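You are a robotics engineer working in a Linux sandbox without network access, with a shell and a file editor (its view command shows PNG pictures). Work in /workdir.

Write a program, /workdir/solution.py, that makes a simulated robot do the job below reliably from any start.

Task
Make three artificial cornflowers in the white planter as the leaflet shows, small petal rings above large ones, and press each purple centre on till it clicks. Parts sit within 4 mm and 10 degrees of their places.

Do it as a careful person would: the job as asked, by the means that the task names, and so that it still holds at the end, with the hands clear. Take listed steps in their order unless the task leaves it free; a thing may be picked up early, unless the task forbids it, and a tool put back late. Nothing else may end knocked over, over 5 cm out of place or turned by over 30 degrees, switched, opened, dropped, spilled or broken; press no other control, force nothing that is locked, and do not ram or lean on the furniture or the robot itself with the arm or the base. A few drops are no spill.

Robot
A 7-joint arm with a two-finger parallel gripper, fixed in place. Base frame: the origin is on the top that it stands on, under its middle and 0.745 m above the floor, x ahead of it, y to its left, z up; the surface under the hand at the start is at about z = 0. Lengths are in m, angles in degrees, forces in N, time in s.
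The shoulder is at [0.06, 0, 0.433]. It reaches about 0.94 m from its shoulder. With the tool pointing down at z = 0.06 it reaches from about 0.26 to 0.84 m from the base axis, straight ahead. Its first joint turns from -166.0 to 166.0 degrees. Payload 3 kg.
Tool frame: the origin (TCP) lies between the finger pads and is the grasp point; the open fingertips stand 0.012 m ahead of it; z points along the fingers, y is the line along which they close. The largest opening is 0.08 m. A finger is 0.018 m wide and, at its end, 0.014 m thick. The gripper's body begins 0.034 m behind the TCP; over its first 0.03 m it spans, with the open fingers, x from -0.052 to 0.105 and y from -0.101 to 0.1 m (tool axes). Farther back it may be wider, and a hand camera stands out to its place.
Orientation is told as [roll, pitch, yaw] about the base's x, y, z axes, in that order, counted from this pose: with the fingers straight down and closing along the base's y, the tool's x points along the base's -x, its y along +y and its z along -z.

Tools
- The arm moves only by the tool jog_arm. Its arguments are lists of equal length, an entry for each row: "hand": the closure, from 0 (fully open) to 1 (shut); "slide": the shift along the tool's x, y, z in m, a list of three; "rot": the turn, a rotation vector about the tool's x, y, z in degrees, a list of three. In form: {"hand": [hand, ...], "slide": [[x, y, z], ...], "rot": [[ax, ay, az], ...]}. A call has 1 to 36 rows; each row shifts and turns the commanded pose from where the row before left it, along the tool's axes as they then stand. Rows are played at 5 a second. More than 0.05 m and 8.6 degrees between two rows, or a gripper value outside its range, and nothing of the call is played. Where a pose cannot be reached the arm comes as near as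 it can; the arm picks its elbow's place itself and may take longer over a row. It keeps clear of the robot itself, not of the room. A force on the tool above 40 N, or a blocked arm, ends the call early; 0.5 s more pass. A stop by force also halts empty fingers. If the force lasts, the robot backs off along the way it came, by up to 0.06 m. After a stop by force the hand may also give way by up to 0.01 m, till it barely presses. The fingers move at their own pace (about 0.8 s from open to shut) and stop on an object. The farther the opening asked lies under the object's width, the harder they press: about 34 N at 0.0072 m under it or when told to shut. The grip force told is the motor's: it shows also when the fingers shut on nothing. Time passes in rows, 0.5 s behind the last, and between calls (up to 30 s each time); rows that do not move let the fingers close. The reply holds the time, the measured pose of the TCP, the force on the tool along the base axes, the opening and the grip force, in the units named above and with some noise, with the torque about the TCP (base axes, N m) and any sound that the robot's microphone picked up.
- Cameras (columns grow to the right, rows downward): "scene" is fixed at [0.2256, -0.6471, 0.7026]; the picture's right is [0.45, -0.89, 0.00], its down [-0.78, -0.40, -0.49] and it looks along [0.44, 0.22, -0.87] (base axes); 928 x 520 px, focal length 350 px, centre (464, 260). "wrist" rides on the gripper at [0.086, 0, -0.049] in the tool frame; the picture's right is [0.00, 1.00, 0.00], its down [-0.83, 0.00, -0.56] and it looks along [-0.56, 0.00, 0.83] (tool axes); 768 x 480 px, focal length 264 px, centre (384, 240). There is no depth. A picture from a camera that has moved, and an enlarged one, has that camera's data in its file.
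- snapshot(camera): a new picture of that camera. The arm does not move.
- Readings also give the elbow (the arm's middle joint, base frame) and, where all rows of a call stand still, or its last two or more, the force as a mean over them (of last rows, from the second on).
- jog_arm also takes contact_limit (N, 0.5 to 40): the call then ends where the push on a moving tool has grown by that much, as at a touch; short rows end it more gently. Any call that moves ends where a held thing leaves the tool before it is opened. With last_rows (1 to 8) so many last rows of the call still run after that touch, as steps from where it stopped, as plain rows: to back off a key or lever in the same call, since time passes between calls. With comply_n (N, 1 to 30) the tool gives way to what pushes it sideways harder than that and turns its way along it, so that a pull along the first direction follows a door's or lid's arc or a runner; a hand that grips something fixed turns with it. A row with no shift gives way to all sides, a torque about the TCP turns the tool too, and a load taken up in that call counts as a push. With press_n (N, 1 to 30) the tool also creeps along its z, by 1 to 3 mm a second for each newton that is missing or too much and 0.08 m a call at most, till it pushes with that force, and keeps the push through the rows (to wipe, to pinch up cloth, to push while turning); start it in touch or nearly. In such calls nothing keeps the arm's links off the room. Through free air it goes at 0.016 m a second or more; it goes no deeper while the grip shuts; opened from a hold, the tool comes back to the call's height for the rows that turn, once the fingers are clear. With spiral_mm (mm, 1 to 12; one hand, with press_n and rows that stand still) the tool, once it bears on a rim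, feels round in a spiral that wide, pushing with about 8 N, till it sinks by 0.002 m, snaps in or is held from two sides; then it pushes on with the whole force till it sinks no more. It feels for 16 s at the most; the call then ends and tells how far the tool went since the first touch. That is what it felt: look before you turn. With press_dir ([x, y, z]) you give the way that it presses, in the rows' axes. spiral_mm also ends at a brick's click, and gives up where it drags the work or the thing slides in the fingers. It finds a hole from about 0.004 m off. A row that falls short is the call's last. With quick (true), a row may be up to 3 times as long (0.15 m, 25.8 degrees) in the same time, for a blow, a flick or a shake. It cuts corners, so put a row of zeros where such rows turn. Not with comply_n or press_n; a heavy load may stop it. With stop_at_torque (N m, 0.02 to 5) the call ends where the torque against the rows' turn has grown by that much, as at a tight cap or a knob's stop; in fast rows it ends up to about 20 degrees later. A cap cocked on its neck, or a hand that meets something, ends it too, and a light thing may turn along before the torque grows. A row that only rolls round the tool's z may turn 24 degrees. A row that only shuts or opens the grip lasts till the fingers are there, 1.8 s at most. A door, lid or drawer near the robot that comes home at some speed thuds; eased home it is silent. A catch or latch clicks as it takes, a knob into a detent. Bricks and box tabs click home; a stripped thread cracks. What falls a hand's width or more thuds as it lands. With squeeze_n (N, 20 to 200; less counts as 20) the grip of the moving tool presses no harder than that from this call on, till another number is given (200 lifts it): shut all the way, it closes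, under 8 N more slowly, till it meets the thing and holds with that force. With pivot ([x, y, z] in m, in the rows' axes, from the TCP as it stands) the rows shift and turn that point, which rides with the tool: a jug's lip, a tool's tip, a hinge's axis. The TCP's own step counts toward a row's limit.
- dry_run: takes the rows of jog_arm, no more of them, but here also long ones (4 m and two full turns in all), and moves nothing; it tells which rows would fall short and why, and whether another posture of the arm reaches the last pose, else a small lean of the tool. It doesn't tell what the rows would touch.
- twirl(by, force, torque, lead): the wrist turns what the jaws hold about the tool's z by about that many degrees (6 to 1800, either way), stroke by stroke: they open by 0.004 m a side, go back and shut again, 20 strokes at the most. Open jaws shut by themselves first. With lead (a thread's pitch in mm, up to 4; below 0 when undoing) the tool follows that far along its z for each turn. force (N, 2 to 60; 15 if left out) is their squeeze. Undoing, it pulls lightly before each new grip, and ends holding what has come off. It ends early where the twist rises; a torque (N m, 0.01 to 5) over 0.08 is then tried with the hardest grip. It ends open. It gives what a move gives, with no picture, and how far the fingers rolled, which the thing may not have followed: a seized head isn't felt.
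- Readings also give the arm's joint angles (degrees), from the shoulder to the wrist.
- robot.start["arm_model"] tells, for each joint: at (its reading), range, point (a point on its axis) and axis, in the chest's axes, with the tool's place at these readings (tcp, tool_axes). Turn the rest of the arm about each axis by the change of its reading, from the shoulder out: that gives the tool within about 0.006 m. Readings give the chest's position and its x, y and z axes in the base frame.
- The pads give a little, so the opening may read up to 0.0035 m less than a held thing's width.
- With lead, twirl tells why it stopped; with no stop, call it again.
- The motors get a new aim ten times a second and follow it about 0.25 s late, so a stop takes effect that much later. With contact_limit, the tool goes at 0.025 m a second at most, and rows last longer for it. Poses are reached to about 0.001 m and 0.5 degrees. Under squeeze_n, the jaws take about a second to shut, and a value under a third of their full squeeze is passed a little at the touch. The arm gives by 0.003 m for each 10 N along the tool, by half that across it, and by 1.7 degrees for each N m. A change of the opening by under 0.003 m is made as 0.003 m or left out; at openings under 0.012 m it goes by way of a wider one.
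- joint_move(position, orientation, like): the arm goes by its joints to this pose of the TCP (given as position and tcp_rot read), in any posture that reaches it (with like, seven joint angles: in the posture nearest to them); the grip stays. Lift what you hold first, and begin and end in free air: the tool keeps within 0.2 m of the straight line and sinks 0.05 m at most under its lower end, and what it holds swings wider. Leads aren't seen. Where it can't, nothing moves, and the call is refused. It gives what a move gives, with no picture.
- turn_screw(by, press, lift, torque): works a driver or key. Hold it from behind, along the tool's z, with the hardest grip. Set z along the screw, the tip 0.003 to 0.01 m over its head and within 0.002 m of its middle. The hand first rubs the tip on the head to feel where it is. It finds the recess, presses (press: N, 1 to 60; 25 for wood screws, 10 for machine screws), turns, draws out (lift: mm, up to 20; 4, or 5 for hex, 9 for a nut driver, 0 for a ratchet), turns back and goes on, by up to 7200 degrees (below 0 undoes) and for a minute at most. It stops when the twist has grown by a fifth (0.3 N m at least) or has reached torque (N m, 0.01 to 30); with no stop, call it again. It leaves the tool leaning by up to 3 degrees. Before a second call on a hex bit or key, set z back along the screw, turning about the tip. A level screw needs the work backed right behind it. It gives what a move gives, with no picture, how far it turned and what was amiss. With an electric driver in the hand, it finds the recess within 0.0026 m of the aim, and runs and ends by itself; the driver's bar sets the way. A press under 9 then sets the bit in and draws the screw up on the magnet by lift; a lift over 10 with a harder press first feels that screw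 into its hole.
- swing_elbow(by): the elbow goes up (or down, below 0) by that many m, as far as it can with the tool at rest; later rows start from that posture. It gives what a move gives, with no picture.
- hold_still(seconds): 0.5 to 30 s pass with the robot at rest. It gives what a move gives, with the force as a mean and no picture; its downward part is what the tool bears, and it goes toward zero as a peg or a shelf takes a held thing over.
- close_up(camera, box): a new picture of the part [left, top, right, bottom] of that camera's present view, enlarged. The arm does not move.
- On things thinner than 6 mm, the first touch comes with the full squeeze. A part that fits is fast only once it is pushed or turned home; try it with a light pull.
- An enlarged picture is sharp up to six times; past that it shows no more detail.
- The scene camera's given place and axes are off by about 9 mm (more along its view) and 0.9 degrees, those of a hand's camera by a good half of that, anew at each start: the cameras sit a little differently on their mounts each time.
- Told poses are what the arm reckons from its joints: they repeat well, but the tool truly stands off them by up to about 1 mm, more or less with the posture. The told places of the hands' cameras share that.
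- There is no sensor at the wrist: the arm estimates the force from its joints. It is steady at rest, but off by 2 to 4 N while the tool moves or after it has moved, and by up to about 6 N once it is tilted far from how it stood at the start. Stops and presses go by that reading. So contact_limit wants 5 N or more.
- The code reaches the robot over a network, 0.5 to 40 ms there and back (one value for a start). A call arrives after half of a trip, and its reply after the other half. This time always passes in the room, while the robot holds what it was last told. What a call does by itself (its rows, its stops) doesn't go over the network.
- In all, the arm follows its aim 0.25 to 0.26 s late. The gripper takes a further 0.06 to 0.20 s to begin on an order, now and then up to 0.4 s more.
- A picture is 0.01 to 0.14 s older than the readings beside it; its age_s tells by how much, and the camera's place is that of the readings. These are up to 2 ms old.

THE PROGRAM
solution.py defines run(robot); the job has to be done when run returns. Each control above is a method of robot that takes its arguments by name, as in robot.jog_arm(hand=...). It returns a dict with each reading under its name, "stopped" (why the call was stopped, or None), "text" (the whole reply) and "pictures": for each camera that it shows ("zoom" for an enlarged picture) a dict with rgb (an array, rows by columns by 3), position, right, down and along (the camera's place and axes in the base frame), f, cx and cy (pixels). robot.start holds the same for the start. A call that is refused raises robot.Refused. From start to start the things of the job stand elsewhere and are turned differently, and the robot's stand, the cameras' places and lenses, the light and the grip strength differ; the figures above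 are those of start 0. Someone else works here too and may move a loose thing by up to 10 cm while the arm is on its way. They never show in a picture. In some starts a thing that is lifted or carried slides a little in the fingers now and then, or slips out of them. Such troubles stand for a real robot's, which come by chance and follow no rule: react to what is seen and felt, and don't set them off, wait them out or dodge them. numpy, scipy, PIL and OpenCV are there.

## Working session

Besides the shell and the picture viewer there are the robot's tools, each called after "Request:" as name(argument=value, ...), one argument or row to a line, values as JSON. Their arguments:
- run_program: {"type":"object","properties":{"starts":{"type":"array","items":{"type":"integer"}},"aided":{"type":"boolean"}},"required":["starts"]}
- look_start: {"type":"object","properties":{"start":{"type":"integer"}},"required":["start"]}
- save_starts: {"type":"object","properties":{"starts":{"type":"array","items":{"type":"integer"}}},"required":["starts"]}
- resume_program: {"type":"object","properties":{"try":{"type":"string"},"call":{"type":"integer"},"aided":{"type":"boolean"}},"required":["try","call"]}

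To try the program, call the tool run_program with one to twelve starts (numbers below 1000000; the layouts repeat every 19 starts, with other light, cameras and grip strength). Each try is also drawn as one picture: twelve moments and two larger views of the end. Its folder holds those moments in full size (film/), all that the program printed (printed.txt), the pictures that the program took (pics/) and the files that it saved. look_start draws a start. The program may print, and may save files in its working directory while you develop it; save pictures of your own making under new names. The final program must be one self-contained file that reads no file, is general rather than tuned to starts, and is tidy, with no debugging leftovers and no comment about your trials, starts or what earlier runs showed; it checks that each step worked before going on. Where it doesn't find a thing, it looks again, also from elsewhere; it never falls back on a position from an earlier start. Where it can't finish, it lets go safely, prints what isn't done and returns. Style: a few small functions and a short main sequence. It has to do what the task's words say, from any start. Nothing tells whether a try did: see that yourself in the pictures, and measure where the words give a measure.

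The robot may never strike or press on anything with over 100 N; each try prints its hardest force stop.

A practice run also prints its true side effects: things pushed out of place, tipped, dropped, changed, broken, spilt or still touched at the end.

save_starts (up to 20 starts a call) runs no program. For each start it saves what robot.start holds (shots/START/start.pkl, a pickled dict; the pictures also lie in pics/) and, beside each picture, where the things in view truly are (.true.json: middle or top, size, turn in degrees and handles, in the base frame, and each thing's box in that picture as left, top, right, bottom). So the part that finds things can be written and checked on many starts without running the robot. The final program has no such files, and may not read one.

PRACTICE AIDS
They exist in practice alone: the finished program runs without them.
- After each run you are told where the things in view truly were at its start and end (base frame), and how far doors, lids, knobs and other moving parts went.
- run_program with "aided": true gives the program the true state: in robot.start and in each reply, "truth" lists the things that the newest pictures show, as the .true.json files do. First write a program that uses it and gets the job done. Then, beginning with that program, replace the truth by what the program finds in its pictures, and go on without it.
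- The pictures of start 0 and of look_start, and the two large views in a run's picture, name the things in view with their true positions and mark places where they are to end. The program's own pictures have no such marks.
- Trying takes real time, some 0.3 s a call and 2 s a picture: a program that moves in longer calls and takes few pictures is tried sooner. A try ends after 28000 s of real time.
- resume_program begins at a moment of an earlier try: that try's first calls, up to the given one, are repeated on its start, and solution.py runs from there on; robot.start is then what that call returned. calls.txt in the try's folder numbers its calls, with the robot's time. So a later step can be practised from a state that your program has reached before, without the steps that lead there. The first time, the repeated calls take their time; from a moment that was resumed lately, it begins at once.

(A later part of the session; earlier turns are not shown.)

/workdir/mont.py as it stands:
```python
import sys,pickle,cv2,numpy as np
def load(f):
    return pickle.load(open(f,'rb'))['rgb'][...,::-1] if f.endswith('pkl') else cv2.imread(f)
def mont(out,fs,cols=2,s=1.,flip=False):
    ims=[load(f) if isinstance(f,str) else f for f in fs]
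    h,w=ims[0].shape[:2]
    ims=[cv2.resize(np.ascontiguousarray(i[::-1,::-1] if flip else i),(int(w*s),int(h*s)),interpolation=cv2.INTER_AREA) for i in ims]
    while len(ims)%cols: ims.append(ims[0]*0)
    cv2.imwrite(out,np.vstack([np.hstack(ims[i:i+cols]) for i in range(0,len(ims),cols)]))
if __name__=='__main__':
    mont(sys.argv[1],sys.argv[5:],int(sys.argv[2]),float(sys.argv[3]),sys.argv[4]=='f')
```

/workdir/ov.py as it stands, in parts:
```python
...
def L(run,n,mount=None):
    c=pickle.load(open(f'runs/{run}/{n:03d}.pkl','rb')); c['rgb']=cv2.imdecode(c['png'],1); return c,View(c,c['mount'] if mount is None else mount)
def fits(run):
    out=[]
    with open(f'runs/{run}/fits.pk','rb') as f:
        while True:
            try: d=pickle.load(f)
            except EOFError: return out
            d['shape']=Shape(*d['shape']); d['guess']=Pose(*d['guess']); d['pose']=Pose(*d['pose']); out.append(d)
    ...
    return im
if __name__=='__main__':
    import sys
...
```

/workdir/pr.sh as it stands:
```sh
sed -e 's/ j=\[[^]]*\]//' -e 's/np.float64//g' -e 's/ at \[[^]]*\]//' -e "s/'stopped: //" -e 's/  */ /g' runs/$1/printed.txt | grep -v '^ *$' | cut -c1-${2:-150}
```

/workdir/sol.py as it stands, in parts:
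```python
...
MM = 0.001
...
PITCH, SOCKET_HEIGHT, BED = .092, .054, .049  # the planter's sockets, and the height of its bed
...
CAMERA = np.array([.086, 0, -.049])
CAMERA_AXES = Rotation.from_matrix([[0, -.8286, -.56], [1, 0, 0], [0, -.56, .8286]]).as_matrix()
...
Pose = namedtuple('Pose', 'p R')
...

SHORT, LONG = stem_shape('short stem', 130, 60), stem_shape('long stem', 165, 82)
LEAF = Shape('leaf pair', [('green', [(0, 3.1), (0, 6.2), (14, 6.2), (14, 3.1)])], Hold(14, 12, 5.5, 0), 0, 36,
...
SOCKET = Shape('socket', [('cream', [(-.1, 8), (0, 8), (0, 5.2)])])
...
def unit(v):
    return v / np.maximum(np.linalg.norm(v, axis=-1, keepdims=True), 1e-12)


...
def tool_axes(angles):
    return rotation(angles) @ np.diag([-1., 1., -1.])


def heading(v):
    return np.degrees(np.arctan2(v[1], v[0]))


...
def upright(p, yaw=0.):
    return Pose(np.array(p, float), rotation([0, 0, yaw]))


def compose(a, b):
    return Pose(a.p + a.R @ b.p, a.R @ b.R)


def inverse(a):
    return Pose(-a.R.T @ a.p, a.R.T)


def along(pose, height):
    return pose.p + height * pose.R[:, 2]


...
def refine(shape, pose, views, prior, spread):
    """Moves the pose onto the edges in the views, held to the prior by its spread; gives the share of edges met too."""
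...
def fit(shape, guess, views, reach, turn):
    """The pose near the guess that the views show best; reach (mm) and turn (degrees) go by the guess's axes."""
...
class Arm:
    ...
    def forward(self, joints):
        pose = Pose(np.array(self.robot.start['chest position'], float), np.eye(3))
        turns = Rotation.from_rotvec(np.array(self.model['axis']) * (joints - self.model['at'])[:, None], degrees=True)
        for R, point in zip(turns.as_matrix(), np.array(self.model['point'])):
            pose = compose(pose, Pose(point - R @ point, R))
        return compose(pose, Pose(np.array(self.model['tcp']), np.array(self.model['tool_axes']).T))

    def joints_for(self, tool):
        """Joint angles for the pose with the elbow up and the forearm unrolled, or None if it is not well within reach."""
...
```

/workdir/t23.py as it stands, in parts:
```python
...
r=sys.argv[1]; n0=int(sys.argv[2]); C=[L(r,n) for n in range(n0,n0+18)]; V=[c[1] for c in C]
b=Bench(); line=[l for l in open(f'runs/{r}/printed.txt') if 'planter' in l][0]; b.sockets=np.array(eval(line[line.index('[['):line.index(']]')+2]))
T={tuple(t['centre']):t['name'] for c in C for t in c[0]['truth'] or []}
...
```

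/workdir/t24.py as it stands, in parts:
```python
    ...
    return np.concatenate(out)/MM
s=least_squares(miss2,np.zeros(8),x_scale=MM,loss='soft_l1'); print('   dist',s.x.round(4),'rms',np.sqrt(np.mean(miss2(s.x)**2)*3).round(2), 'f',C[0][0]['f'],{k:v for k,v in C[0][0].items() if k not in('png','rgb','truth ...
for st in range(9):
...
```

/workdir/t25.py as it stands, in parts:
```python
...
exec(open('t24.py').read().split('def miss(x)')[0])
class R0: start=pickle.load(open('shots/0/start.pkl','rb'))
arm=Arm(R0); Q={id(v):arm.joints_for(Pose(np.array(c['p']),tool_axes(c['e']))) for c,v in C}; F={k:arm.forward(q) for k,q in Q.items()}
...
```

```bash
cd /workdir; bash pr.sh 021_start48 130 | grep -A22 '== 0 leaf' | grep -v -E 'lying|planter|survey'; echo; grep -A24 '== 0 small blue' runs/021_start45/printed.txt | grep -v -E 'lying|survey' | sed 's/ j=\[[^]]*\]//' | cut -c1-135;  grep -A40 '== 1 centre' runs/021_start45/printed.txt | grep -v -E 'lying|survey|planter' | sed 's/ j=\[[^]]*\]//' | cut -c1-135 | tail -n +5 | head -22
```

```text
== 0 leaf pair t=3546.8
 fit leaf pair [589, 590] d=[ 1.7 0.8 -0.9] tilt=84.6 s=0.71 c=0.65
Adding the leaf pair to flower 1: the leaf pair does not come off.
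 fit leaf pair [593] d=[-0.6 0.9 -1.7] tilt=49.9 s=0.33 c=0.17
 fit stem tip [594, 595] d=[ 2.4 -0.2 -2.3] tilt=0.9 s=0.72 c=0.53
 fit leaf pair [596] d=[-1.6 -0.4 -1.4] tilt=0.8 s=0.41 c=0.36
 ! t=3612.1 p=[0.3174, -0.2822, 0.1727] r=[87.5, 38.4, -4.6] w=0.0033 ['stopped in row 3: F']
 fit leaf pair [597] d=[-1. -0.6 -0.4] tilt=0.9 s=0.42 c=0.37
Adding the leaf pair to flower 1: the leaf pair did not go on.
 fit leaf pair [600] d=[-0.7 0.4 -1.3] tilt=48.0 s=0.36 c=0.26
 fit stem tip [601, 602] d=[ 1.7 -0.8 -1.5] tilt=0.7 s=0.74 c=0.52
 fit leaf pair [603] d=[-1. -0.2 -0.7] tilt=0.6 s=0.40 c=0.33
 fit leaf pair [604] d=[-0.6 -0.2 -0.7] tilt=0.5 s=0.38 c=0.31
 put 1s t=3658.4 p=[0.3127, -0.3056, 0.1367] r=[87.9, 39.0, -5.8] w=0.0153 
 fit leaf pair [605, 606] d=[-0.2 -1.6 0.2] tilt=0.4 s=0.33 c=0.13
Adding the leaf pair to flower 1: the leaf pair is not in its place.
 fit leaf pair [609, 610] d=[-0.3 -2. 1. ] tilt=0.6 s=0.32 c=0.14

== 0 small blue ring t=1124.3
  fit small blue ring [188, 189] at [ 0.6407 -0.3393  0.0088] d=[-0.  -0.3  0.6] tilt=0.2 s=0.47 c=0.33
  got 1s t=1156.3 p=[0.6408, -0.3397, 0.0557] r=[0.1, -8.2, 177.0] w=0.0371 
  fit small blue ring [190] at [ 0.3433 -0.3222  0.2634] d=[0.2 2.1 6.2] tilt=1.3 s=0.36 c=0.24
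  fit pin [191, 192] at [ 0.3414 -0.3235  0.1866] d=[-0.3 -0.  -0.7] tilt=0.8 s=0.70 c=0.54
  fit small blue ring [193] at [ 0.3415 -0.3236  0.1984] d=[ 0.7 -0.1 -0.2] tilt=1.1 s=0.38 c=0.23
   ! t=1180.8 p=[0.3401, -0.3255, 0.203] r=[0.2, -10.7, -45.8] w=0.0371 ['stopped in row 4: F']
   ! t=1185.2 p=[0.339, -0.3257, 0.2027] r=[0.0, -10.7, -45.8] w=0.0371 ['stopped in row 3: F']
  fit small blue ring [194] at [ 0.3409 -0.3238  0.1919] d=[ 0.5  0.1 -0. ] tilt=1.2 s=0.38 c=0.26
Adding the small blue ring to flower 1: the small blue ring did not go on.
  planter [[0.3417, -0.3235, 0.0542], [0.4337, -0.325, 0.0543], [0.5257, -0.3266, 0.0544]] [-0.0014  0.0014  0.0122  0.0013  0.0057  0.
  fit small blue ring [197] at [ 0.3432 -0.3215  0.2602] d=[-0.2 -0.2 -0.1] tilt=1.4 s=0.37 c=0.25
  fit pin [198, 199] at [ 0.3392 -0.3227  0.1866] d=[-2.5  0.8 -0.7] tilt=2.8 s=0.65 c=0.52
  fit small blue ring [200] at [ 0.3391 -0.3231  0.1985] d=[ 0.2 -0.1 -0.4] tilt=2.2 s=0.38 c=0.23
   ! t=1216.1 p=[0.3373, -0.3243, 0.2028] r=[0.1, -13.6, -46.2] w=0.0371 ['stopped in row 4: F']
   ! t=1220.7 p=[0.3363, -0.3234, 0.203] r=[0.4, -13.7, -46.0] w=0.0371 ['stopped in row 4: F']
  fit small blue ring [201] at [ 0.3387 -0.3225  0.1924] d=[0.  0.1 0. ] tilt=1.3 s=0.40 c=0.23
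Adding the small blue ring to flower 1: the small blue ring did not go on.
   ! t=1227.5 p=[0.3687, -0.3402, 0.3218] r=[0.2, -4.8, -0.8] w=0.0215 ['heard: thud', 'stopped: the held thing left the tool']
Adding the small blue ring to flower 1: the small blue ring slipped out of the fingers.
  planter [[0.3417, -0.3235, 0.0542], [0.4337, -0.325, 0.0543], [0.5257, -0.3266, 0.0544]] [-0.0014  0.0014  0.0122  0.0013  0.0057  0.
  fit small blue ring [204, 205] at [ 0.3402 -0.3231  0.1601] d=[-1.4  0.4 -9.8] tilt=1.2 s=0.57 c=0.30
Adding the small blue ring to flower 1: no small blue ring is to be seen.
Adding the centre to flower 2: dev drop.
  fit centre [305, 306] at [ 0.4356 -0.332   0.2089] d=[ 2.1 -7.  -5.2] tilt=1.0 s=0.31 c=0.00
  fit centre [331, 332] at [ 0.6292 -0.4233  0.0088] d=[-4.3  0.7  0.7] tilt=0.8 s=0.42 c=0.29
  got 1s t=1819.8 p=[0.6297, -0.424, 0.0571] r=[0.8, -0.4, 9.5] w=0.0165 
  fit centre [333] at [ 0.434  -0.3251  0.2654] d=[ 0.  -0.   7.2] tilt=0.3 s=0.32 c=0.09
  fit pin [334, 335] at [ 0.4337 -0.3244  0.2217] d=[ 0.   0.6 -0.6] tilt=0.6 s=0.65 c=0.45
  fit centre [336] at [ 0.434  -0.3246  0.2251] d=[ 0.1 -0.3 -9.2] tilt=0.4 s=0.32 c=0.09
  fit centre [337] at [ 0.4338 -0.3244  0.2013] d=[ -0.1  -0.1 -15.2] tilt=0.1 s=0.32 c=-0.01
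  put 2s t=1845.8 p=[0.4343, -0.3252, 0.2599] r=[0.4, 0.1, -0.7] w=0.0255 
  fit centre [338, 339] at [ 0.4419 -0.3263  0.2137] d=[ 8.3 -1.1 -0.3] tilt=1.2 s=0.43 c=0.27
   ! t=1860.0 p=[0.4429, -0.3264, 0.2388] r=[-0.3, -0.2, 0.2] w=0.0 ['stopped in row 14: F']
   ! t=1867.7 p=[0.4419, -0.3268, 0.2383] r=[-0.2, -0.6, 0.1] w=0.0 ['stopped in row 15: F']
Adding the centre to flower 2: the centre does not click.
  fit centre [342, 343] at [ 0.4417 -0.3317  0.2197] d=[ 8.1 -6.6  5.7] tilt=0.6 s=0.32 c=0.10
  fit centre [368, 369] at [ 0.7071 -0.4349  0.0081] d=[-0.2  0.7 -0.1] tilt=1.2 s=0.58 c=0.50
  got 2s t=2034.5 p=[0.7046, -0.4346, 0.0561] r=[-0.8, -9.1, 3.7] w=0.0133 
  fit centre [370] at [ 0.4344 -0.3243  0.2577] d=[-0.1  0.5 -0.3] tilt=0.2 s=0.44 c=0.31
  fit pin [371, 372] at [ 0.4395 -0.3249  0.2223] d=[ 5.8  0.1 -0. ] tilt=0.4 s=0.54 c=0.36
  fit centre [373] at [ 0.441  -0.3254  0.234 ] d=[-0.2  0.  -0.2] tilt=0.6 s=0.40 c=0.27
   ! t=2057.9 p=[0.4401, -0.3255, 0.2424] r=[0.1, -8.4, -31.1] w=0.0133 ['stopped in row 5: F']
  fit centre [374] at [ 0.4414 -0.3254  0.2226] d=[ 0.1  0.2 -1. ] tilt=0.5 s=0.31 c=0.11
Adding the centre to flower 2: the centre did not go on.
```

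```bash
cd /workdir; cat > t26.py <<'E'
from ov import *
import sys
class R0: start=pickle.load(open('shots/0/start.pkl','rb'))
arm=Arm(R0)
def sights_of(r):
    line=[l for l in open(f'runs/{r}/printed.txt') if 'planter [[' in l][0]; S=np.array(eval(line[line.index('[['):line.index(']]')+2])); out=[]
    for n in range(2,9):
        c,v=L(r,n,np.zeros(6)); q=arm.joints_for(Pose(np.array(c['p']),tool_axes(c['e'])))
        for i,s in enumerate(S):
            rough=fit(SOCKET,upright(s),[v],[24,24,.01],[.01]*3).pose
            pose,met=refine(SOCKET,rough,[v],rough,[.02]*3+[1e-4]*3)
            if met>.7: out.append((v.eye,v.axes,q,i,unit(pose.p-v.eye)@v.axes))
    return S,out,L(r,9)[0]['mount']
def inhand(r):
    out=[]
    for d in fits(r):
        if len(d['n'])==1 and d['shape'].name in('cup','short stem','long stem') and d['score']>.5 and len(out)<5 and d['n'][0] not in [o[0] for o in out]:
            c,v=L(r,d['n'][0]); tool=Pose(np.array(c['p']),tool_axes(c['e'])); h=d['shape'].hold[0]*MM
            g=d['pose']; f=fit(d['shape'],g,[v],[4,4,.1],[.5,.5,.5]).pose
            out.append((d['n'][0],(along(f,h)-v.eye)@v.axes,np.array([c[k] for k in('right','down','along')]).T,c['position'],tool))
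    return out
if __name__=='__main__':
    D={}
    for r in sorted(glob.glob('runs/01[567]*')+glob.glob('runs/021*')):
        r=r[5:]
        try: D[r]=(*sights_of(r),[(d,A,e,tuple(t)) for _,d,A,e,t in inhand(r)])
        except Exception as e: print(r,repr(e))
    pickle.dump(D,open('cal.pk','wb')); print(len(D))
E
time python3 t26.py; cat > t27.py <<'E'
from t26 import *
D=pickle.load(open('cal.pk','rb'))
def solve(S,sights,sj):
    def miss(x):
        R=Rotation.from_rotvec(x[3:6]).as_matrix(); P=x[6:9]+np.outer([-PITCH,0,PITCH],unit(np.array([np.cos(x[9]),np.sin(x[9]),x[10]]))); out=[]; cache={}
        for eye,axes,q,i,d in sights:
            k=q.tobytes()
            if k not in cache: cache[k]=compose(arm.forward(q+np.degrees(np.r_[x[11:17],0])),inverse(arm.forward(q)))
            c=compose(cache[k],Pose(eye+axes@x[:3],axes@R)); out.append(np.cross(c.R@d,P[i]-c.p))
        return np.r_[np.concatenate(out)/MM,.15*x[11:17]/sj,.15*x[:3]/.006,.15*x[3:6]/.01]
    s=least_squares(miss,np.r_[np.zeros(6),S[1],np.radians(heading(S[2]-S[0])),np.zeros(7)],x_scale=MM,loss='soft_l1',f_scale=.2)
    return s.x,np.sqrt(np.mean(s.fun[:-12]**2)*3)
def ys(H,m):
    return np.mean([(t[1].T@(e+A@m[:3]+A@Rotation.from_rotvec(m[3:6]).as_matrix()@d-t[0]))[1] for d,A,e,t in H])*1000 if H else np.nan
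def tcp(m): return CAMERA_AXES@(m[:3]+np.cross(m[3:6],-CAMERA@CAMERA_AXES))*1000
for r,(S,sights,old,H) in D.items():
    x0,r0=solve(S,sights,1e-5); x,rms=solve(S,sights,.003)
    print(r[-7:],len(sights),f'rms {r0:.2f} {rms:.2f}','dTCP',(tcp(x)-tcp(old)).round(1),'drot',((x[3:6]-old[3:])*1000).round(0),'q',(x[11:17]*1000).round(0),f'y old {ys(H,old):.1f} new {ys(H,x):.1f} z {S[1,2]*1000:.1f} {x[8]*1000:.1f}')
E
python3 t27.py
```

```text
30
start23 19 rms 0.11 0.08 dTCP [ 0.6 -0.1 -0.3] drot [-1. -0.  1.] q [ 0.  2.  3. -1.  1.  0.] y old nan new nan z 55.6 54.4
start25 20 rms 0.18 0.06 dTCP [-0.3 -0.2 -0.1] drot [-2. -1.  4.] q [ 0. -0.  3.  0.  2.  1.] y old -0.5 new -0.7 z 53.5 55.0
start26 20 rms 0.10 0.05 dTCP [-0.1 -0.  -0. ] drot [-1. -1.  1.] q [ 0.  0.  3.  0. -0.  0.] y old 0.3 new 0.3 z 54.1 54.6
start27 20 rms 0.10 0.09 dTCP [-0.  -0.   0.1] drot [-0.  0. -0.] q [-0. -2. -0. -1. -0.  0.] y old nan new nan z 54.9 55.9
start30 20 rms 0.08 0.06 dTCP [-0.   0.1 -0.2] drot [-0. -1. -0.] q [ 0.  0. -2. -0.  1.  1.] y old 0.3 new 0.4 z 54.3 54.8
start31 18 rms 0.10 0.08 dTCP [ 0.6  0.2 -0.4] drot [-1. -0. -1.] q [ 0.  1.  1. -1. -1.  1.] y old nan new nan z 55.6 55.1
start32 20 rms 0.06 0.05 dTCP [-0.3 -0.   0.2] drot [1. 0. 0.] q [ 0. -0.  0.  1.  0. -0.] y old -0.4 new -0.4 z 54.7 54.8
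start33 20 rms 0.11 0.10 dTCP [-0.1 -0.2  0. ] drot [0. 0. 1.] q [ 0. -0.  1. -0.  1. -0.] y old 0.5 new 0.3 z 54.7 55.0
start34 20 rms 0.12 0.10 dTCP [ 0.  -0.3  0.1] drot [0. 1. 1.] q [ 0. -0. -0. -0.  1. -1.] y old 0.9 new 0.7 z 54.5 54.4
start35 20 rms 0.11 0.10 dTCP [-0.3 -0.   0.3] drot [ 1.  0. -0.] q [ 0. -0. -0.  1. -0. -0.] y old 1.0 new 0.9 z 54.3 54.4
start36 20 rms 0.23 0.07 dTCP [-0.5  0.4  0.6] drot [ 2. -0. -3.] q [ 0.  2. -4.  6. -1. -2.] y old -1.0 new -0.6 z 55.0 51.9
start37 17 rms 0.11 0.06 dTCP [0.1 0.2 0.1] drot [ 0. -0. -2.] q [ 0.  1. -1.  2. -2. -0.] y old 0.7 new 0.9 z 54.3 52.8
start38 21 rms 0.12 0.11 dTCP [ 0.7  0.  -0.2] drot [-1.  0. -1.] q [-0.  1.  0. -1. -1. -0.] y old 0.4 new 0.5 z 55.3 54.2
start39 21 rms 0.12 0.06 dTCP [-0.   0.  -0.3] drot [-1. -1.  1.] q [ 0.  1. -1.  1.  1.  1.] y old 0.0 new 0.1 z 53.9 54.1
start40 20 rms 0.10 0.04 dTCP [ 0.3 -0.1  0. ] drot [ 1.  1. -0.] q [-0.  1. -2.  1.  1. -1.] y old -0.9 new -0.9 z 56.0 54.4
start41 20 rms 0.15 0.12 dTCP [ 0.5 -0.1 -0.4] drot [-2. -1.  1.] q [-0. -0.  1. -1.  1.  1.] y old 0.5 new 0.4 z 54.8 55.4
start42 20 rms 0.13 0.11 dTCP [-0.3  0.2  0.1] drot [-0. -0. -1.] q [ 0. -1. -0. -0. -1.  0.] y old -1.0 new -0.8 z 53.8 55.1
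start43 20 rms 0.13 0.08 dTCP [-0.1 -0.2 -0.1] drot [-1. -0.  2.] q [ 0. -1.  1. -1.  2.  1.] y old 1.1 new 0.9 z 54.3 55.7
start23 18 rms 0.06 0.04 dTCP [-0.3  0.1  0.1] drot [ 0. -1. -0.] q [-0. -0. -1.  0. -0.  0.] y old -0.8 new -0.7 z 54.1 54.9
start25 20 rms 0.13 0.06 dTCP [-0.   0.2 -0.2] drot [-1. -1.  0.] q [-0.  1. -1.  1.  1.  1.] y old -1.0 new -0.8 z 54.1 53.9
start26 20 rms 0.13 0.08 dTCP [0.3 0.1 0.1] drot [ 0.  1. -2.] q [-0. -1.  0. -0. -2. -1.] y old 0.1 new 0.2 z 55.5 55.0
start27 20 rms 0.13 0.12 dTCP [ 0.3  0.  -0. ] drot [ 0.  0. -0.] q [ 0.  0. -1.  1. -0. -0.] y old 0.5 new 0.5 z 55.4 54.3
start31 18 rms 0.14 0.09 dTCP [ 0.6  0.3 -0.2] drot [-1. -0. -1.] q [ 0.  0.  2. -1. -2. -0.] y old -0.9 new -0.6 z 55.6 54.9
start34 20 rms 0.18 0.13 dTCP [-0.3  0.2  0.2] drot [ 2.  0. -3.] q [-0. -1. -6.  2. -0. -0.] y old 0.7 new 0.9 z 54.0 53.6
start44 20 rms 0.17 0.09 dTCP [-0.1  0.5  0.3] drot [ 0. -1. -4.] q [ 0. -0. -3.  3. -3. -0.] y old 0.2 new 0.6 z 54.4 53.6
start45 20 rms 0.11 0.09 dTCP [-0.2  0.1  0.1] drot [ 1.  0. -1.] q [ 0. -1. -2. -0. -1. -0.] y old -0.2 new -0.1 z 54.3 54.7
start46 19 rms 0.10 0.06 dTCP [-0.5  0.2 -0. ] drot [-0. -1. -0.] q [-0. -0. -0.  0. -0.  1.] y old -0.3 new -0.1 z 53.8 54.9
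start47 20 rms 0.10 0.08 dTCP [ 0.2  0.1 -0. ] drot [-0. -0. -1.] q [ 0.  2.  1.  1. -1. -0.] y old 0.3 new 0.4 z 55.0 53.6
start48 13 rms 0.30 0.12 dTCP [-0.5  1.2 -0.6] drot [ 0. -3. -7.] q [ 0. -0. -4. -1. -6.  2.] y old -1.4 new -0.2 z 52.8 55.1
start49 20 rms 0.16 0.12 dTCP [ 0.6 -0.3  0.1] drot [0. 2. 0.] q [-0. -0.  1. -1. -0. -1.] y old 0.7 new 0.5 z 56.3 55.1
real	1m2.034s
user	1m1.335s
sys	0m0.782s
```

```bash
cd /workdir; ls; wc -l p1.py p2.py p3.py p4.py dev*.py; cat mk.sh; cat p1.py
```

```text
bak
base.py
bench26.pk
cal.pk
cal.py
dev.py
dev2.py
dev3.py
dev4.py
hold.py
kin.py
leaflet.py
lib.py
main1.py
main2.py
meas.py
mk.sh
mont.py
ov.py
p1.py
p2.py
p3.py
p4.py
pics
pr.sh
runs
shots
slides.py
sol.py
solution.py
start0
t1.py
t10.py
t11.py
t12.py
t13.py
t14.py
t15.py
t16.py
t17.py
t18.py
t19.py
t2.py
t20.py
t21.py
t22.py
t23.py
t24.py
t25.py
t26.py
t27.py
t3.py
t4.py
t5.py
t6.py
t7.py
t8.py
t9.py
tl.py
tr.sh
v
v_all.txt
  296 p1.py
  181 p2.py
  227 p3.py
  467 p4.py
   37 dev.py
   39 dev2.py
   24 dev3.py
    5 dev4.py
 1276 total
cat p1.py p2.py p3.py p4.py > sol.py; cat sol.py dev.py dev2.py > solution.py
if [ -n "$1" ]; then echo "DROPS, DROP_SHARE = $1" >> solution.py; cat dev3.py >> solution.py; fi
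python3 -c "import solution" && wc -l sol.py
"""Builds three cornflowers in the planter from the parts on the two boards, as the leaflet shows."""
from collections import namedtuple
from functools import lru_cache
from itertools import product

import cv2
import numpy as np
from scipy import ndimage
from scipy.optimize import least_squares
from scipy.spatial import cKDTree
from scipy.spatial.transform import Rotation

MM = 0.001
UP = np.array([0., 0., 1.])
SHOULDER = np.array([.06, 0, .433])
TABLE = np.array([[-.04, -.59, .002], [.88, -.17, .19]])  # the room that is searched, and its cells
CELL = 3 * MM
PITCH, SOCKET_HEIGHT, BED = .092, .054, .049  # the planter's sockets, and the height of its bed
STEREO, HOVER = .032, .065  # half the way between two pictures; how far from a part they are taken
CAMERA = np.array([.086, 0, -.049])
CAMERA_AXES = Rotation.from_matrix([[0, -.8286, -.56], [1, 0, 0], [0, -.56, .8286]]).as_matrix()

# Hue from, hue to, least saturation.
COLOURS = {'green': (64, 160, .2), 'bright green': (68, 150, .3), 'yellow': (42, 64, .5), 'blue': (205, 258, .25),
           'pink': (318, 375, .3), 'purple': (262, 335, .15), 'cream': (22, 58, .15)}

# A pose is the middle of a thing's foot and its axes: z runs up its bore, x along its leaves.
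Pose = namedtuple('Pose', 'p R')
# A shape (mm) has turned pieces, each a colour and a profile of (height, radius), a hold, the height at which the next
# part rests on it, how deep it is threaded before it is let go, and perhaps the edge of a leaf blade.
Shape = namedtuple('Shape', 'name pieces hold seat depth blade', defaults=[None] * 4)
# The gripped point's height and width, how far it lies ahead of the TCP, and the hand's usual pitch; for a point off
# the axis also how far out it lies and how the hand is turned there.
Hold = namedtuple('Hold', 'height width ahead pitch out turn', defaults=[0, (0, 0, 0)])
Fit = namedtuple('Fit', 'pose score colour')
Part = namedtuple('Part', 'shape pose')
Blob = namedtuple('Blob', 'colour points')


def stem_shape(name, length, collar):
    profile = [(0, 0), (0, 1.4), (2, 2.6), (collar - 5, 2.6), (collar - 1, 5.2), (collar, 5.2), (collar, 2.6),
               (length - 2, 2.6), (length, 1.4), (length, 0)]
    return Shape(name, [('green', profile)], Hold(length - 27, 5.2, 0, -35), collar, 37)


def ring_shape(name, colour, hub, rim, radius, depth):
    pieces = [('green', [(0, 2.95), (0, 6.17), (hub, 6.17), (hub, 2.95)]), (colour, [(3, 6.1), (rim, radius), (rim, 0)])]
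    return Shape(name, pieces, Hold(rim, 2 * radius + 2, 3.5, 0), hub, depth)


SHORT, LONG = stem_shape('short stem', 130, 60), stem_shape('long stem', 165, 82)
LEAF = Shape('leaf pair', [('green', [(0, 3.1), (0, 6.2), (14, 6.2), (14, 3.1)])], Hold(14, 12, 5.5, 0), 0, 36,
             [(6, .6, 2.9), (10, 4, 7.9), (15, 6.7, 13.7), (21, 7.9, 19.5), (27, 7.1, 24.3), (34, 4.3, 28.7), (41, .5, 31.6)])
CUP = Shape('cup', [('green', [(0, 3), (0, 5.9), (3, 8), (6, 9.45), (10, 10.55), (14, 10.8), (19, 10.05), (24, 7.65), (24, 2.42),
                               (48.4, 2.42), (50.5, 1.15), (50.5, 0)])], Hold(38, 5, 0, 0), 24, 12)
LARGE_BLUE, LARGE_YELLOW = (ring_shape(f'large {c} ring', c, 9.2, 12.5, 26, 22) for c in ('blue', 'yellow'))
SMALL_BLUE, SMALL_YELLOW = (ring_shape(f'small {c} ring', c, 9.1, 13.5, 18, 12.5) for c in ('blue', 'yellow'))
BUD = ring_shape('pink bud ring', 'pink', 18.3, 22.5, 19, 22)
CENTRE = Shape('centre', [('purple', [(0, 2.8), (0, 6.95), (13.5, 6.95), (13.5, 6.3)]), ('purple', [(15, 5.6), (17, 5.6), (17, 0)])],
               Hold(13, 13.5, 5.5, 0), 0, 5.5)
SOCKET = Shape('socket', [('cream', [(-.1, 8), (0, 8), (0, 5.2)])])
STEM_TIP = Shape('stem tip', [('green', [(-45, 2.6), (-2, 2.6), (0, 1.4), (0, 0)])])
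SOCKET_DEPTH, CUP_DEPTH, BOARD = .0345, .013, .008

# The leaflet's steps as (flower, part), the flowers counted from the left, and each flower's leaves against the row.
STEPS = [(1, LONG), (2, SHORT), (0, SHORT), (0, LEAF), (1, LEAF), (2, LEAF), (0, CUP), (1, CUP), (2, CUP),
         (0, LARGE_BLUE), (1, LARGE_YELLOW), (2, BUD), (0, SMALL_BLUE), (1, SMALL_YELLOW), (0, CENTRE), (1, CENTRE), (2, CENTRE)]
LEAF_TURNS = (25, -15, 35)
# How far beside the measured post the hand aims, each time that a part has not gone on.
NUDGES = np.array([(0, 0, 0), (0, 0, 0), (1.5, 0, 0), (-1.5, 0, 0), (0, 1.5, 0), (0, -1.5, 0), (3, 0, 0), (-3, 0, 0)]) * MM
SHAPES = list({shape.name: shape for _, shape in STEPS}.values())


# ---------------------------------------------------------------- geometry

def unit(v):
    return v / np.maximum(np.linalg.norm(v, axis=-1, keepdims=True), 1e-12)


def rotation(angles):
    return Rotation.from_euler('xyz', angles, degrees=True).as_matrix()


def tool_axes(angles):
    return rotation(angles) @ np.diag([-1., 1., -1.])


def heading(v):
    return np.degrees(np.arctan2(v[1], v[0]))


def tilt(R):
    return np.degrees(np.arccos(np.clip(R[2, 2], -1, 1)))


def upright(p, yaw=0.):
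    return Pose(np.array(p, float), rotation([0, 0, yaw]))


def compose(a, b):
    return Pose(a.p + a.R @ b.p, a.R @ b.R)


def inverse(a):
    return Pose(-a.R.T @ a.p, a.R.T)


def along(pose, height):
    return pose.p + height * pose.R[:, 2]


def shifted(pose, by):
    return Pose(pose.p + by, pose.R)


def backed(tool, by):
    return shifted(tool, -by * tool.R[:, 2])


def spun(pose, angle):
    return Pose(pose.p, pose.R @ rotation([0, 0, angle]))


def between(a, b, step):
    """Poses on the straight way from a to b, a step and 7 degrees apart at the most."""
    turn = Rotation.from_matrix(a.R.T @ b.R).as_rotvec()
    count = int(max(np.linalg.norm(b.p - a.p) / step, np.linalg.norm(turn) / np.radians(7))) + 1
    return [Pose(a.p + s * (b.p - a.p), a.R @ Rotation.from_rotvec(s * turn).as_matrix()) for s in np.arange(1, count + 1) / count]


def grid(*axes):
    return np.array(list(product(*axes)), float)


def height_of(shape):
    return max([z for _, profile in shape.pieces for z, _ in profile] + [z for _, _, z in shape.blade or []]) * MM


def surface(shape, pose):
    """Points all over the shape, about 5 mm apart."""
    points = [(sx * x, sy * y, z) for x, y, z in shape.blade or [] for sx in (-1, 1) for sy in (-1, 1)]
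    for _, profile in shape.pieces:
        for a, b in zip(profile, profile[1:]):
            for z, r in np.linspace(a, b, int(np.hypot(a[0] - b[0], a[1] - b[1]) / 5) + 1, endpoint=False):
                points += [(r * np.cos(t), r * np.sin(t), z) for t in np.linspace(0, 2 * np.pi, int(r) + 2, endpoint=False)]
    return pose.p + np.array(points) * MM @ pose.R.T


# ---------------------------------------------------------------- seeing

class View:
    """A picture of the hand's camera, with the camera's measured mounting error taken out."""

    def __init__(self, picture, mount):
        axes = Rotation.from_matrix(np.array([picture[k] for k in ('right', 'down', 'along')]).T).as_matrix()
        self.eye = picture['position'] + axes @ mount[:3]
        self.axes = axes @ Rotation.from_rotvec(mount[3:]).as_matrix()
        self.f, self.middle = picture['f'], np.array([picture['cx'], picture['cy']]) - .5
        self.rgb = cv2.GaussianBlur(picture['rgb'].astype('f4'), (0, 0), .8)

    def pixels(self, points):
        d = (points - self.eye) @ self.axes
        return self.middle + self.f * d[..., :2] / np.maximum(d[..., 2:], 1e-4)

    def sees(self, points, margin=3):
        uv = self.pixels(points)
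        return ((uv > margin) & (uv < np.array(self.rgb.shape[1::-1]) - margin)).all(-1)

    def sample(self, image, points):
        uv = self.pixels(points).astype('f4')
        return cv2.remap(image, uv[..., 0], uv[..., 1], cv2.INTER_LINEAR, borderMode=cv2.BORDER_REPLICATE)

    @lru_cache(14)
    def mask(self, colour):
        hsv = cv2.cvtColor(cv2.GaussianBlur(self.rgb, (0, 0), .8) + 3, cv2.COLOR_RGB2HSV)
        low, high, least = COLOURS[colour]
        off = np.abs((hsv[..., 0] - (low + high) / 2 + 180) % 360 - 180)
        return np.clip(((high - low) / 2 - off) / 8 + .5, 0, 1) * np.clip((hsv[..., 1] - least) / .12 + .5, 0, 1)

    @lru_cache(14)
    def edges(self, blur):
        """Cosine and sine of twice the direction across the edge at each pixel; short where there is none."""
        soft = cv2.GaussianBlur(np.sqrt(self.rgb), (0, 0), blur) * blur / 8
        gx, gy = cv2.Sobel(soft, -1, 1, 0), cv2.Sobel(soft, -1, 0, 1)
        both = np.dstack([(gx * gx - gy * gy).sum(2), 2 * (gx * gy).sum(2)])
        return both / ((gx * gx + gy * gy).sum(2, keepdims=True) + .1 ** 2)


def turned_edges(profile, eye):
    """Rows (point, outward normal, tangent, 1 for silhouette or 0 for crease) of what an eye sees of a turned piece."""
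    zr = np.array(profile, float) * MM
    normals = unit(np.diff(zr, axis=0) * [1, -1])[:, ::-1]
    reach, toward, rows = np.hypot(*eye[:2]), np.arctan2(eye[1], eye[0]), []

    def add(z, r, angle, normal, tangent, outer):
        z, r, angle = np.broadcast_arrays(z, r, angle + toward)
        out, round_ = np.c_[np.cos(angle), np.sin(angle), 0 * z], np.c_[-np.sin(angle), np.cos(angle), 0 * z]
        run = round_ if tangent is None else tangent[1] * out + tangent[0] * UP
        rows.append(np.c_[r[:, None] * out + z[:, None] * UP, normal[1] * out + normal[0] * UP, run, outer + 0 * z])

    for a, b, normal in zip(zr, zr[1:], normals):
        cosine = (a[1] - normal[0] * (eye[2] - a[0]) / normal[1]) / reach if abs(normal[1]) > .01 else 9
        if abs(cosine) < 1:
            count = int(np.clip(np.linalg.norm(b - a) / MM, 1, 30))
            z, r = (a + (b - a) * (np.arange(count)[:, None] + .5) / count).T
            for side in (-1, 1):
                add(z, r, side * np.arccos(cosine), normal, b - a, 1)
    for i, (z, r) in enumerate(zr):
        pair = normals[[max(i - 1, 0), min(i, len(normals) - 1)]]
        if r == 0 or pair[0, 1] * pair[1, 0] < pair[0, 0] * pair[1, 1] - 1e-9:
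            continue
        angle = np.linspace(-np.pi, np.pi, int(np.clip(6 * r / MM, 12, 48)), endpoint=False)
        faces = np.sum([n[1] * (reach * np.cos(angle) - r) + n[0] * (eye[2] - z) > 0 for n in pair], axis=0)
        add(z, r, angle[faces == 1], pair.sum(0), None, 1)
        if pair[0] @ pair[1] < .5 or i in (0, len(normals)):
            add(z, r, angle[faces == 2], (0, 1), None, 0)
    return np.vstack(rows)


def blade_edges(blade):
    edge = np.array(blade) * MM
    mid, run = (edge[1:] + edge[:-1]) / 2, np.diff(edge, axis=0)
    rows = np.vstack([np.c_[mid + k * run, np.tile([0, 1, 0], (len(mid), 1)), run, np.ones(len(mid))] for k in (-.3, 0, .3)])
    return np.vstack([rows * ([sx, sy, 1] * 3 + [1]) for sx in (-1, 1) for sy in (-1, 1)])


def outline(shape, pose, eye):
    """For each piece: its colour, edge points, their outward directions as seen, and which of them are silhouette."""
    local = pose.R.T @ (eye - pose.p)
    pieces = [(colour, turned_edges(profile, local)) for colour, profile in shape.pieces]
    for colour, rows in pieces + ([('green', blade_edges(shape.blade))] if shape.blade else []):
        out = unit(np.cross(rows[:, 6:9], rows[:, :3] - local))
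        out *= np.where((out * rows[:, 3:6]).sum(1, keepdims=True) < 0, -1, 1)
        yield colour, pose.p + rows[:, :3] @ pose.R.T, out @ pose.R.T, rows[:, 9] > 0


def match(shape, pose, views, shifts, gap=1.2 * MM):
    """For each shift of the pose: how well the shape's colours end at its outline, and how well edges run along it."""
    colours, edges = [], []
    for view in views:
        blur = max(1, round(.35 * gap * view.f / np.linalg.norm(pose.p - view.eye)))
        for colour, points, out, outer in outline(shape, pose, view.eye):
            moved, mask = shifts[:, None] + points, view.mask(colour)
            colours.append((view.sample(mask, moved - gap * out) - view.sample(mask, moved + gap * out))[:, outer])
            if colour == shape.pieces[0][0]:
                u, v = unit(view.pixels(points + MM * out) - view.pixels(points)).T
                edges.append((view.sample(view.edges(blur), moved) * np.c_[u * u - v * v, 2 * u * v]).sum(2))
    return np.hstack(colours).mean(1), np.hstack(edges).mean(1)


def edge_offsets(shape, pose, view, reach):
    """Edge points, their directions, how far along these the picture's edge lies, and how clear it is."""
    steps = np.arange(-reach - .3 * MM, reach + .31 * MM, .05 * MM)
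    blur = max(1.5, .5 * np.linalg.norm(pose.p - view.eye) / view.f / (.05 * MM))
    for colour, points, out, outer in outline(shape, pose, view.eye):
        if colour != shape.pieces[0][0]:
            continue
        line = points[:, None] + steps[:, None] * out[:, None]
        seen = np.sqrt(view.sample(view.rgb, line))
        slope = np.linalg.norm(ndimage.gaussian_filter1d(seen, blur, axis=1, order=1, mode='nearest'), axis=2) * blur
        peak = (slope >= np.roll(slope, 1, 1)) & (slope >= np.roll(slope, -1, 1)) & (np.abs(steps) <= reach)
        fall = -ndimage.gaussian_filter1d(view.sample(view.mask(colour), line), 8, axis=1, order=1, mode='nearest') * 20
        merit = peak * np.tanh(slope / .15) * np.where(outer[:, None], np.clip(.5 + fall, .1, 1), .6) / (1 + (steps / reach) ** 2)
        yield points, out, steps[merit.argmax(1)], merit.max(1) * view.sees(points)


def refine(shape, pose, views, prior, spread):
    """Moves the pose onto the edges in the views, held to the prior by its spread; gives the share of edges met too."""
    stiff = np.kron(np.eye(2), prior.R.T) / np.array(spread)[:, None]
    pivot = height_of(shape) / 2
    for reach in np.array([2.5, 2, 1.5, 1, .7, .5]) * MM:
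        points, out, offset, merit = map(np.concatenate, zip(*[e for v in views for e in edge_offsets(shape, pose, v, reach)]))
        middle = along(pose, pivot)
        rows = np.c_[out, np.cross(points - middle, out)]
        back = np.r_[along(prior, pivot) - middle, Rotation.from_matrix(prior.R @ pose.R.T).as_rotvec()]
        step = np.zeros(6)
        for _ in range(6):
            weight = merit / (1 + ((rows @ step - offset) / (.25 * reach)) ** 2) / (.5 * MM) ** 2
            step = np.linalg.solve((rows.T * weight) @ rows + stiff.T @ stiff, (rows.T * weight) @ offset + stiff.T @ stiff @ back)
        R = Rotation.from_rotvec(step[3:]).as_matrix() @ pose.R
        pose = Pose(middle + step[:3] - pivot * R[:, 2], R)
    return pose, np.mean((np.abs(rows @ step - offset) < .3 * MM) & (merit > .1))


def fit(shape, guess, views, reach, turn):
    """The pose near the guess that the views show best; reach (mm) and turn (degrees) go by the guess's axes."""
    reach, found = np.array(reach) * MM, []
    shifts = grid(*[np.linspace(-r, r, 2 * int(r / (1.5 * MM)) + 1) if r >= 1.5 * MM else [0] for r in reach]) @ guess.R.T
    score = sum(match(shape, guess, views, shifts)) - .05 * np.sum((shifts @ guess.R / reach) ** 2, axis=1)
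    for _ in range(3):
        shift = shifts[score.argmax()]
        score[np.linalg.norm(shifts - shift, axis=1) < 2.5 * MM] = -9
        pose, met = refine(shape, Pose(guess.p + shift, guess.R), views, guess, np.r_[reach, np.radians(turn)] / 2)
        colour, edge = match(shape, pose, views, np.zeros((1, 3)), .8 * MM)
        found.append(Fit(pose, (met + colour[0] + edge[0]) / 3, colour[0]))
    return max(found, key=lambda f: f.score)
```

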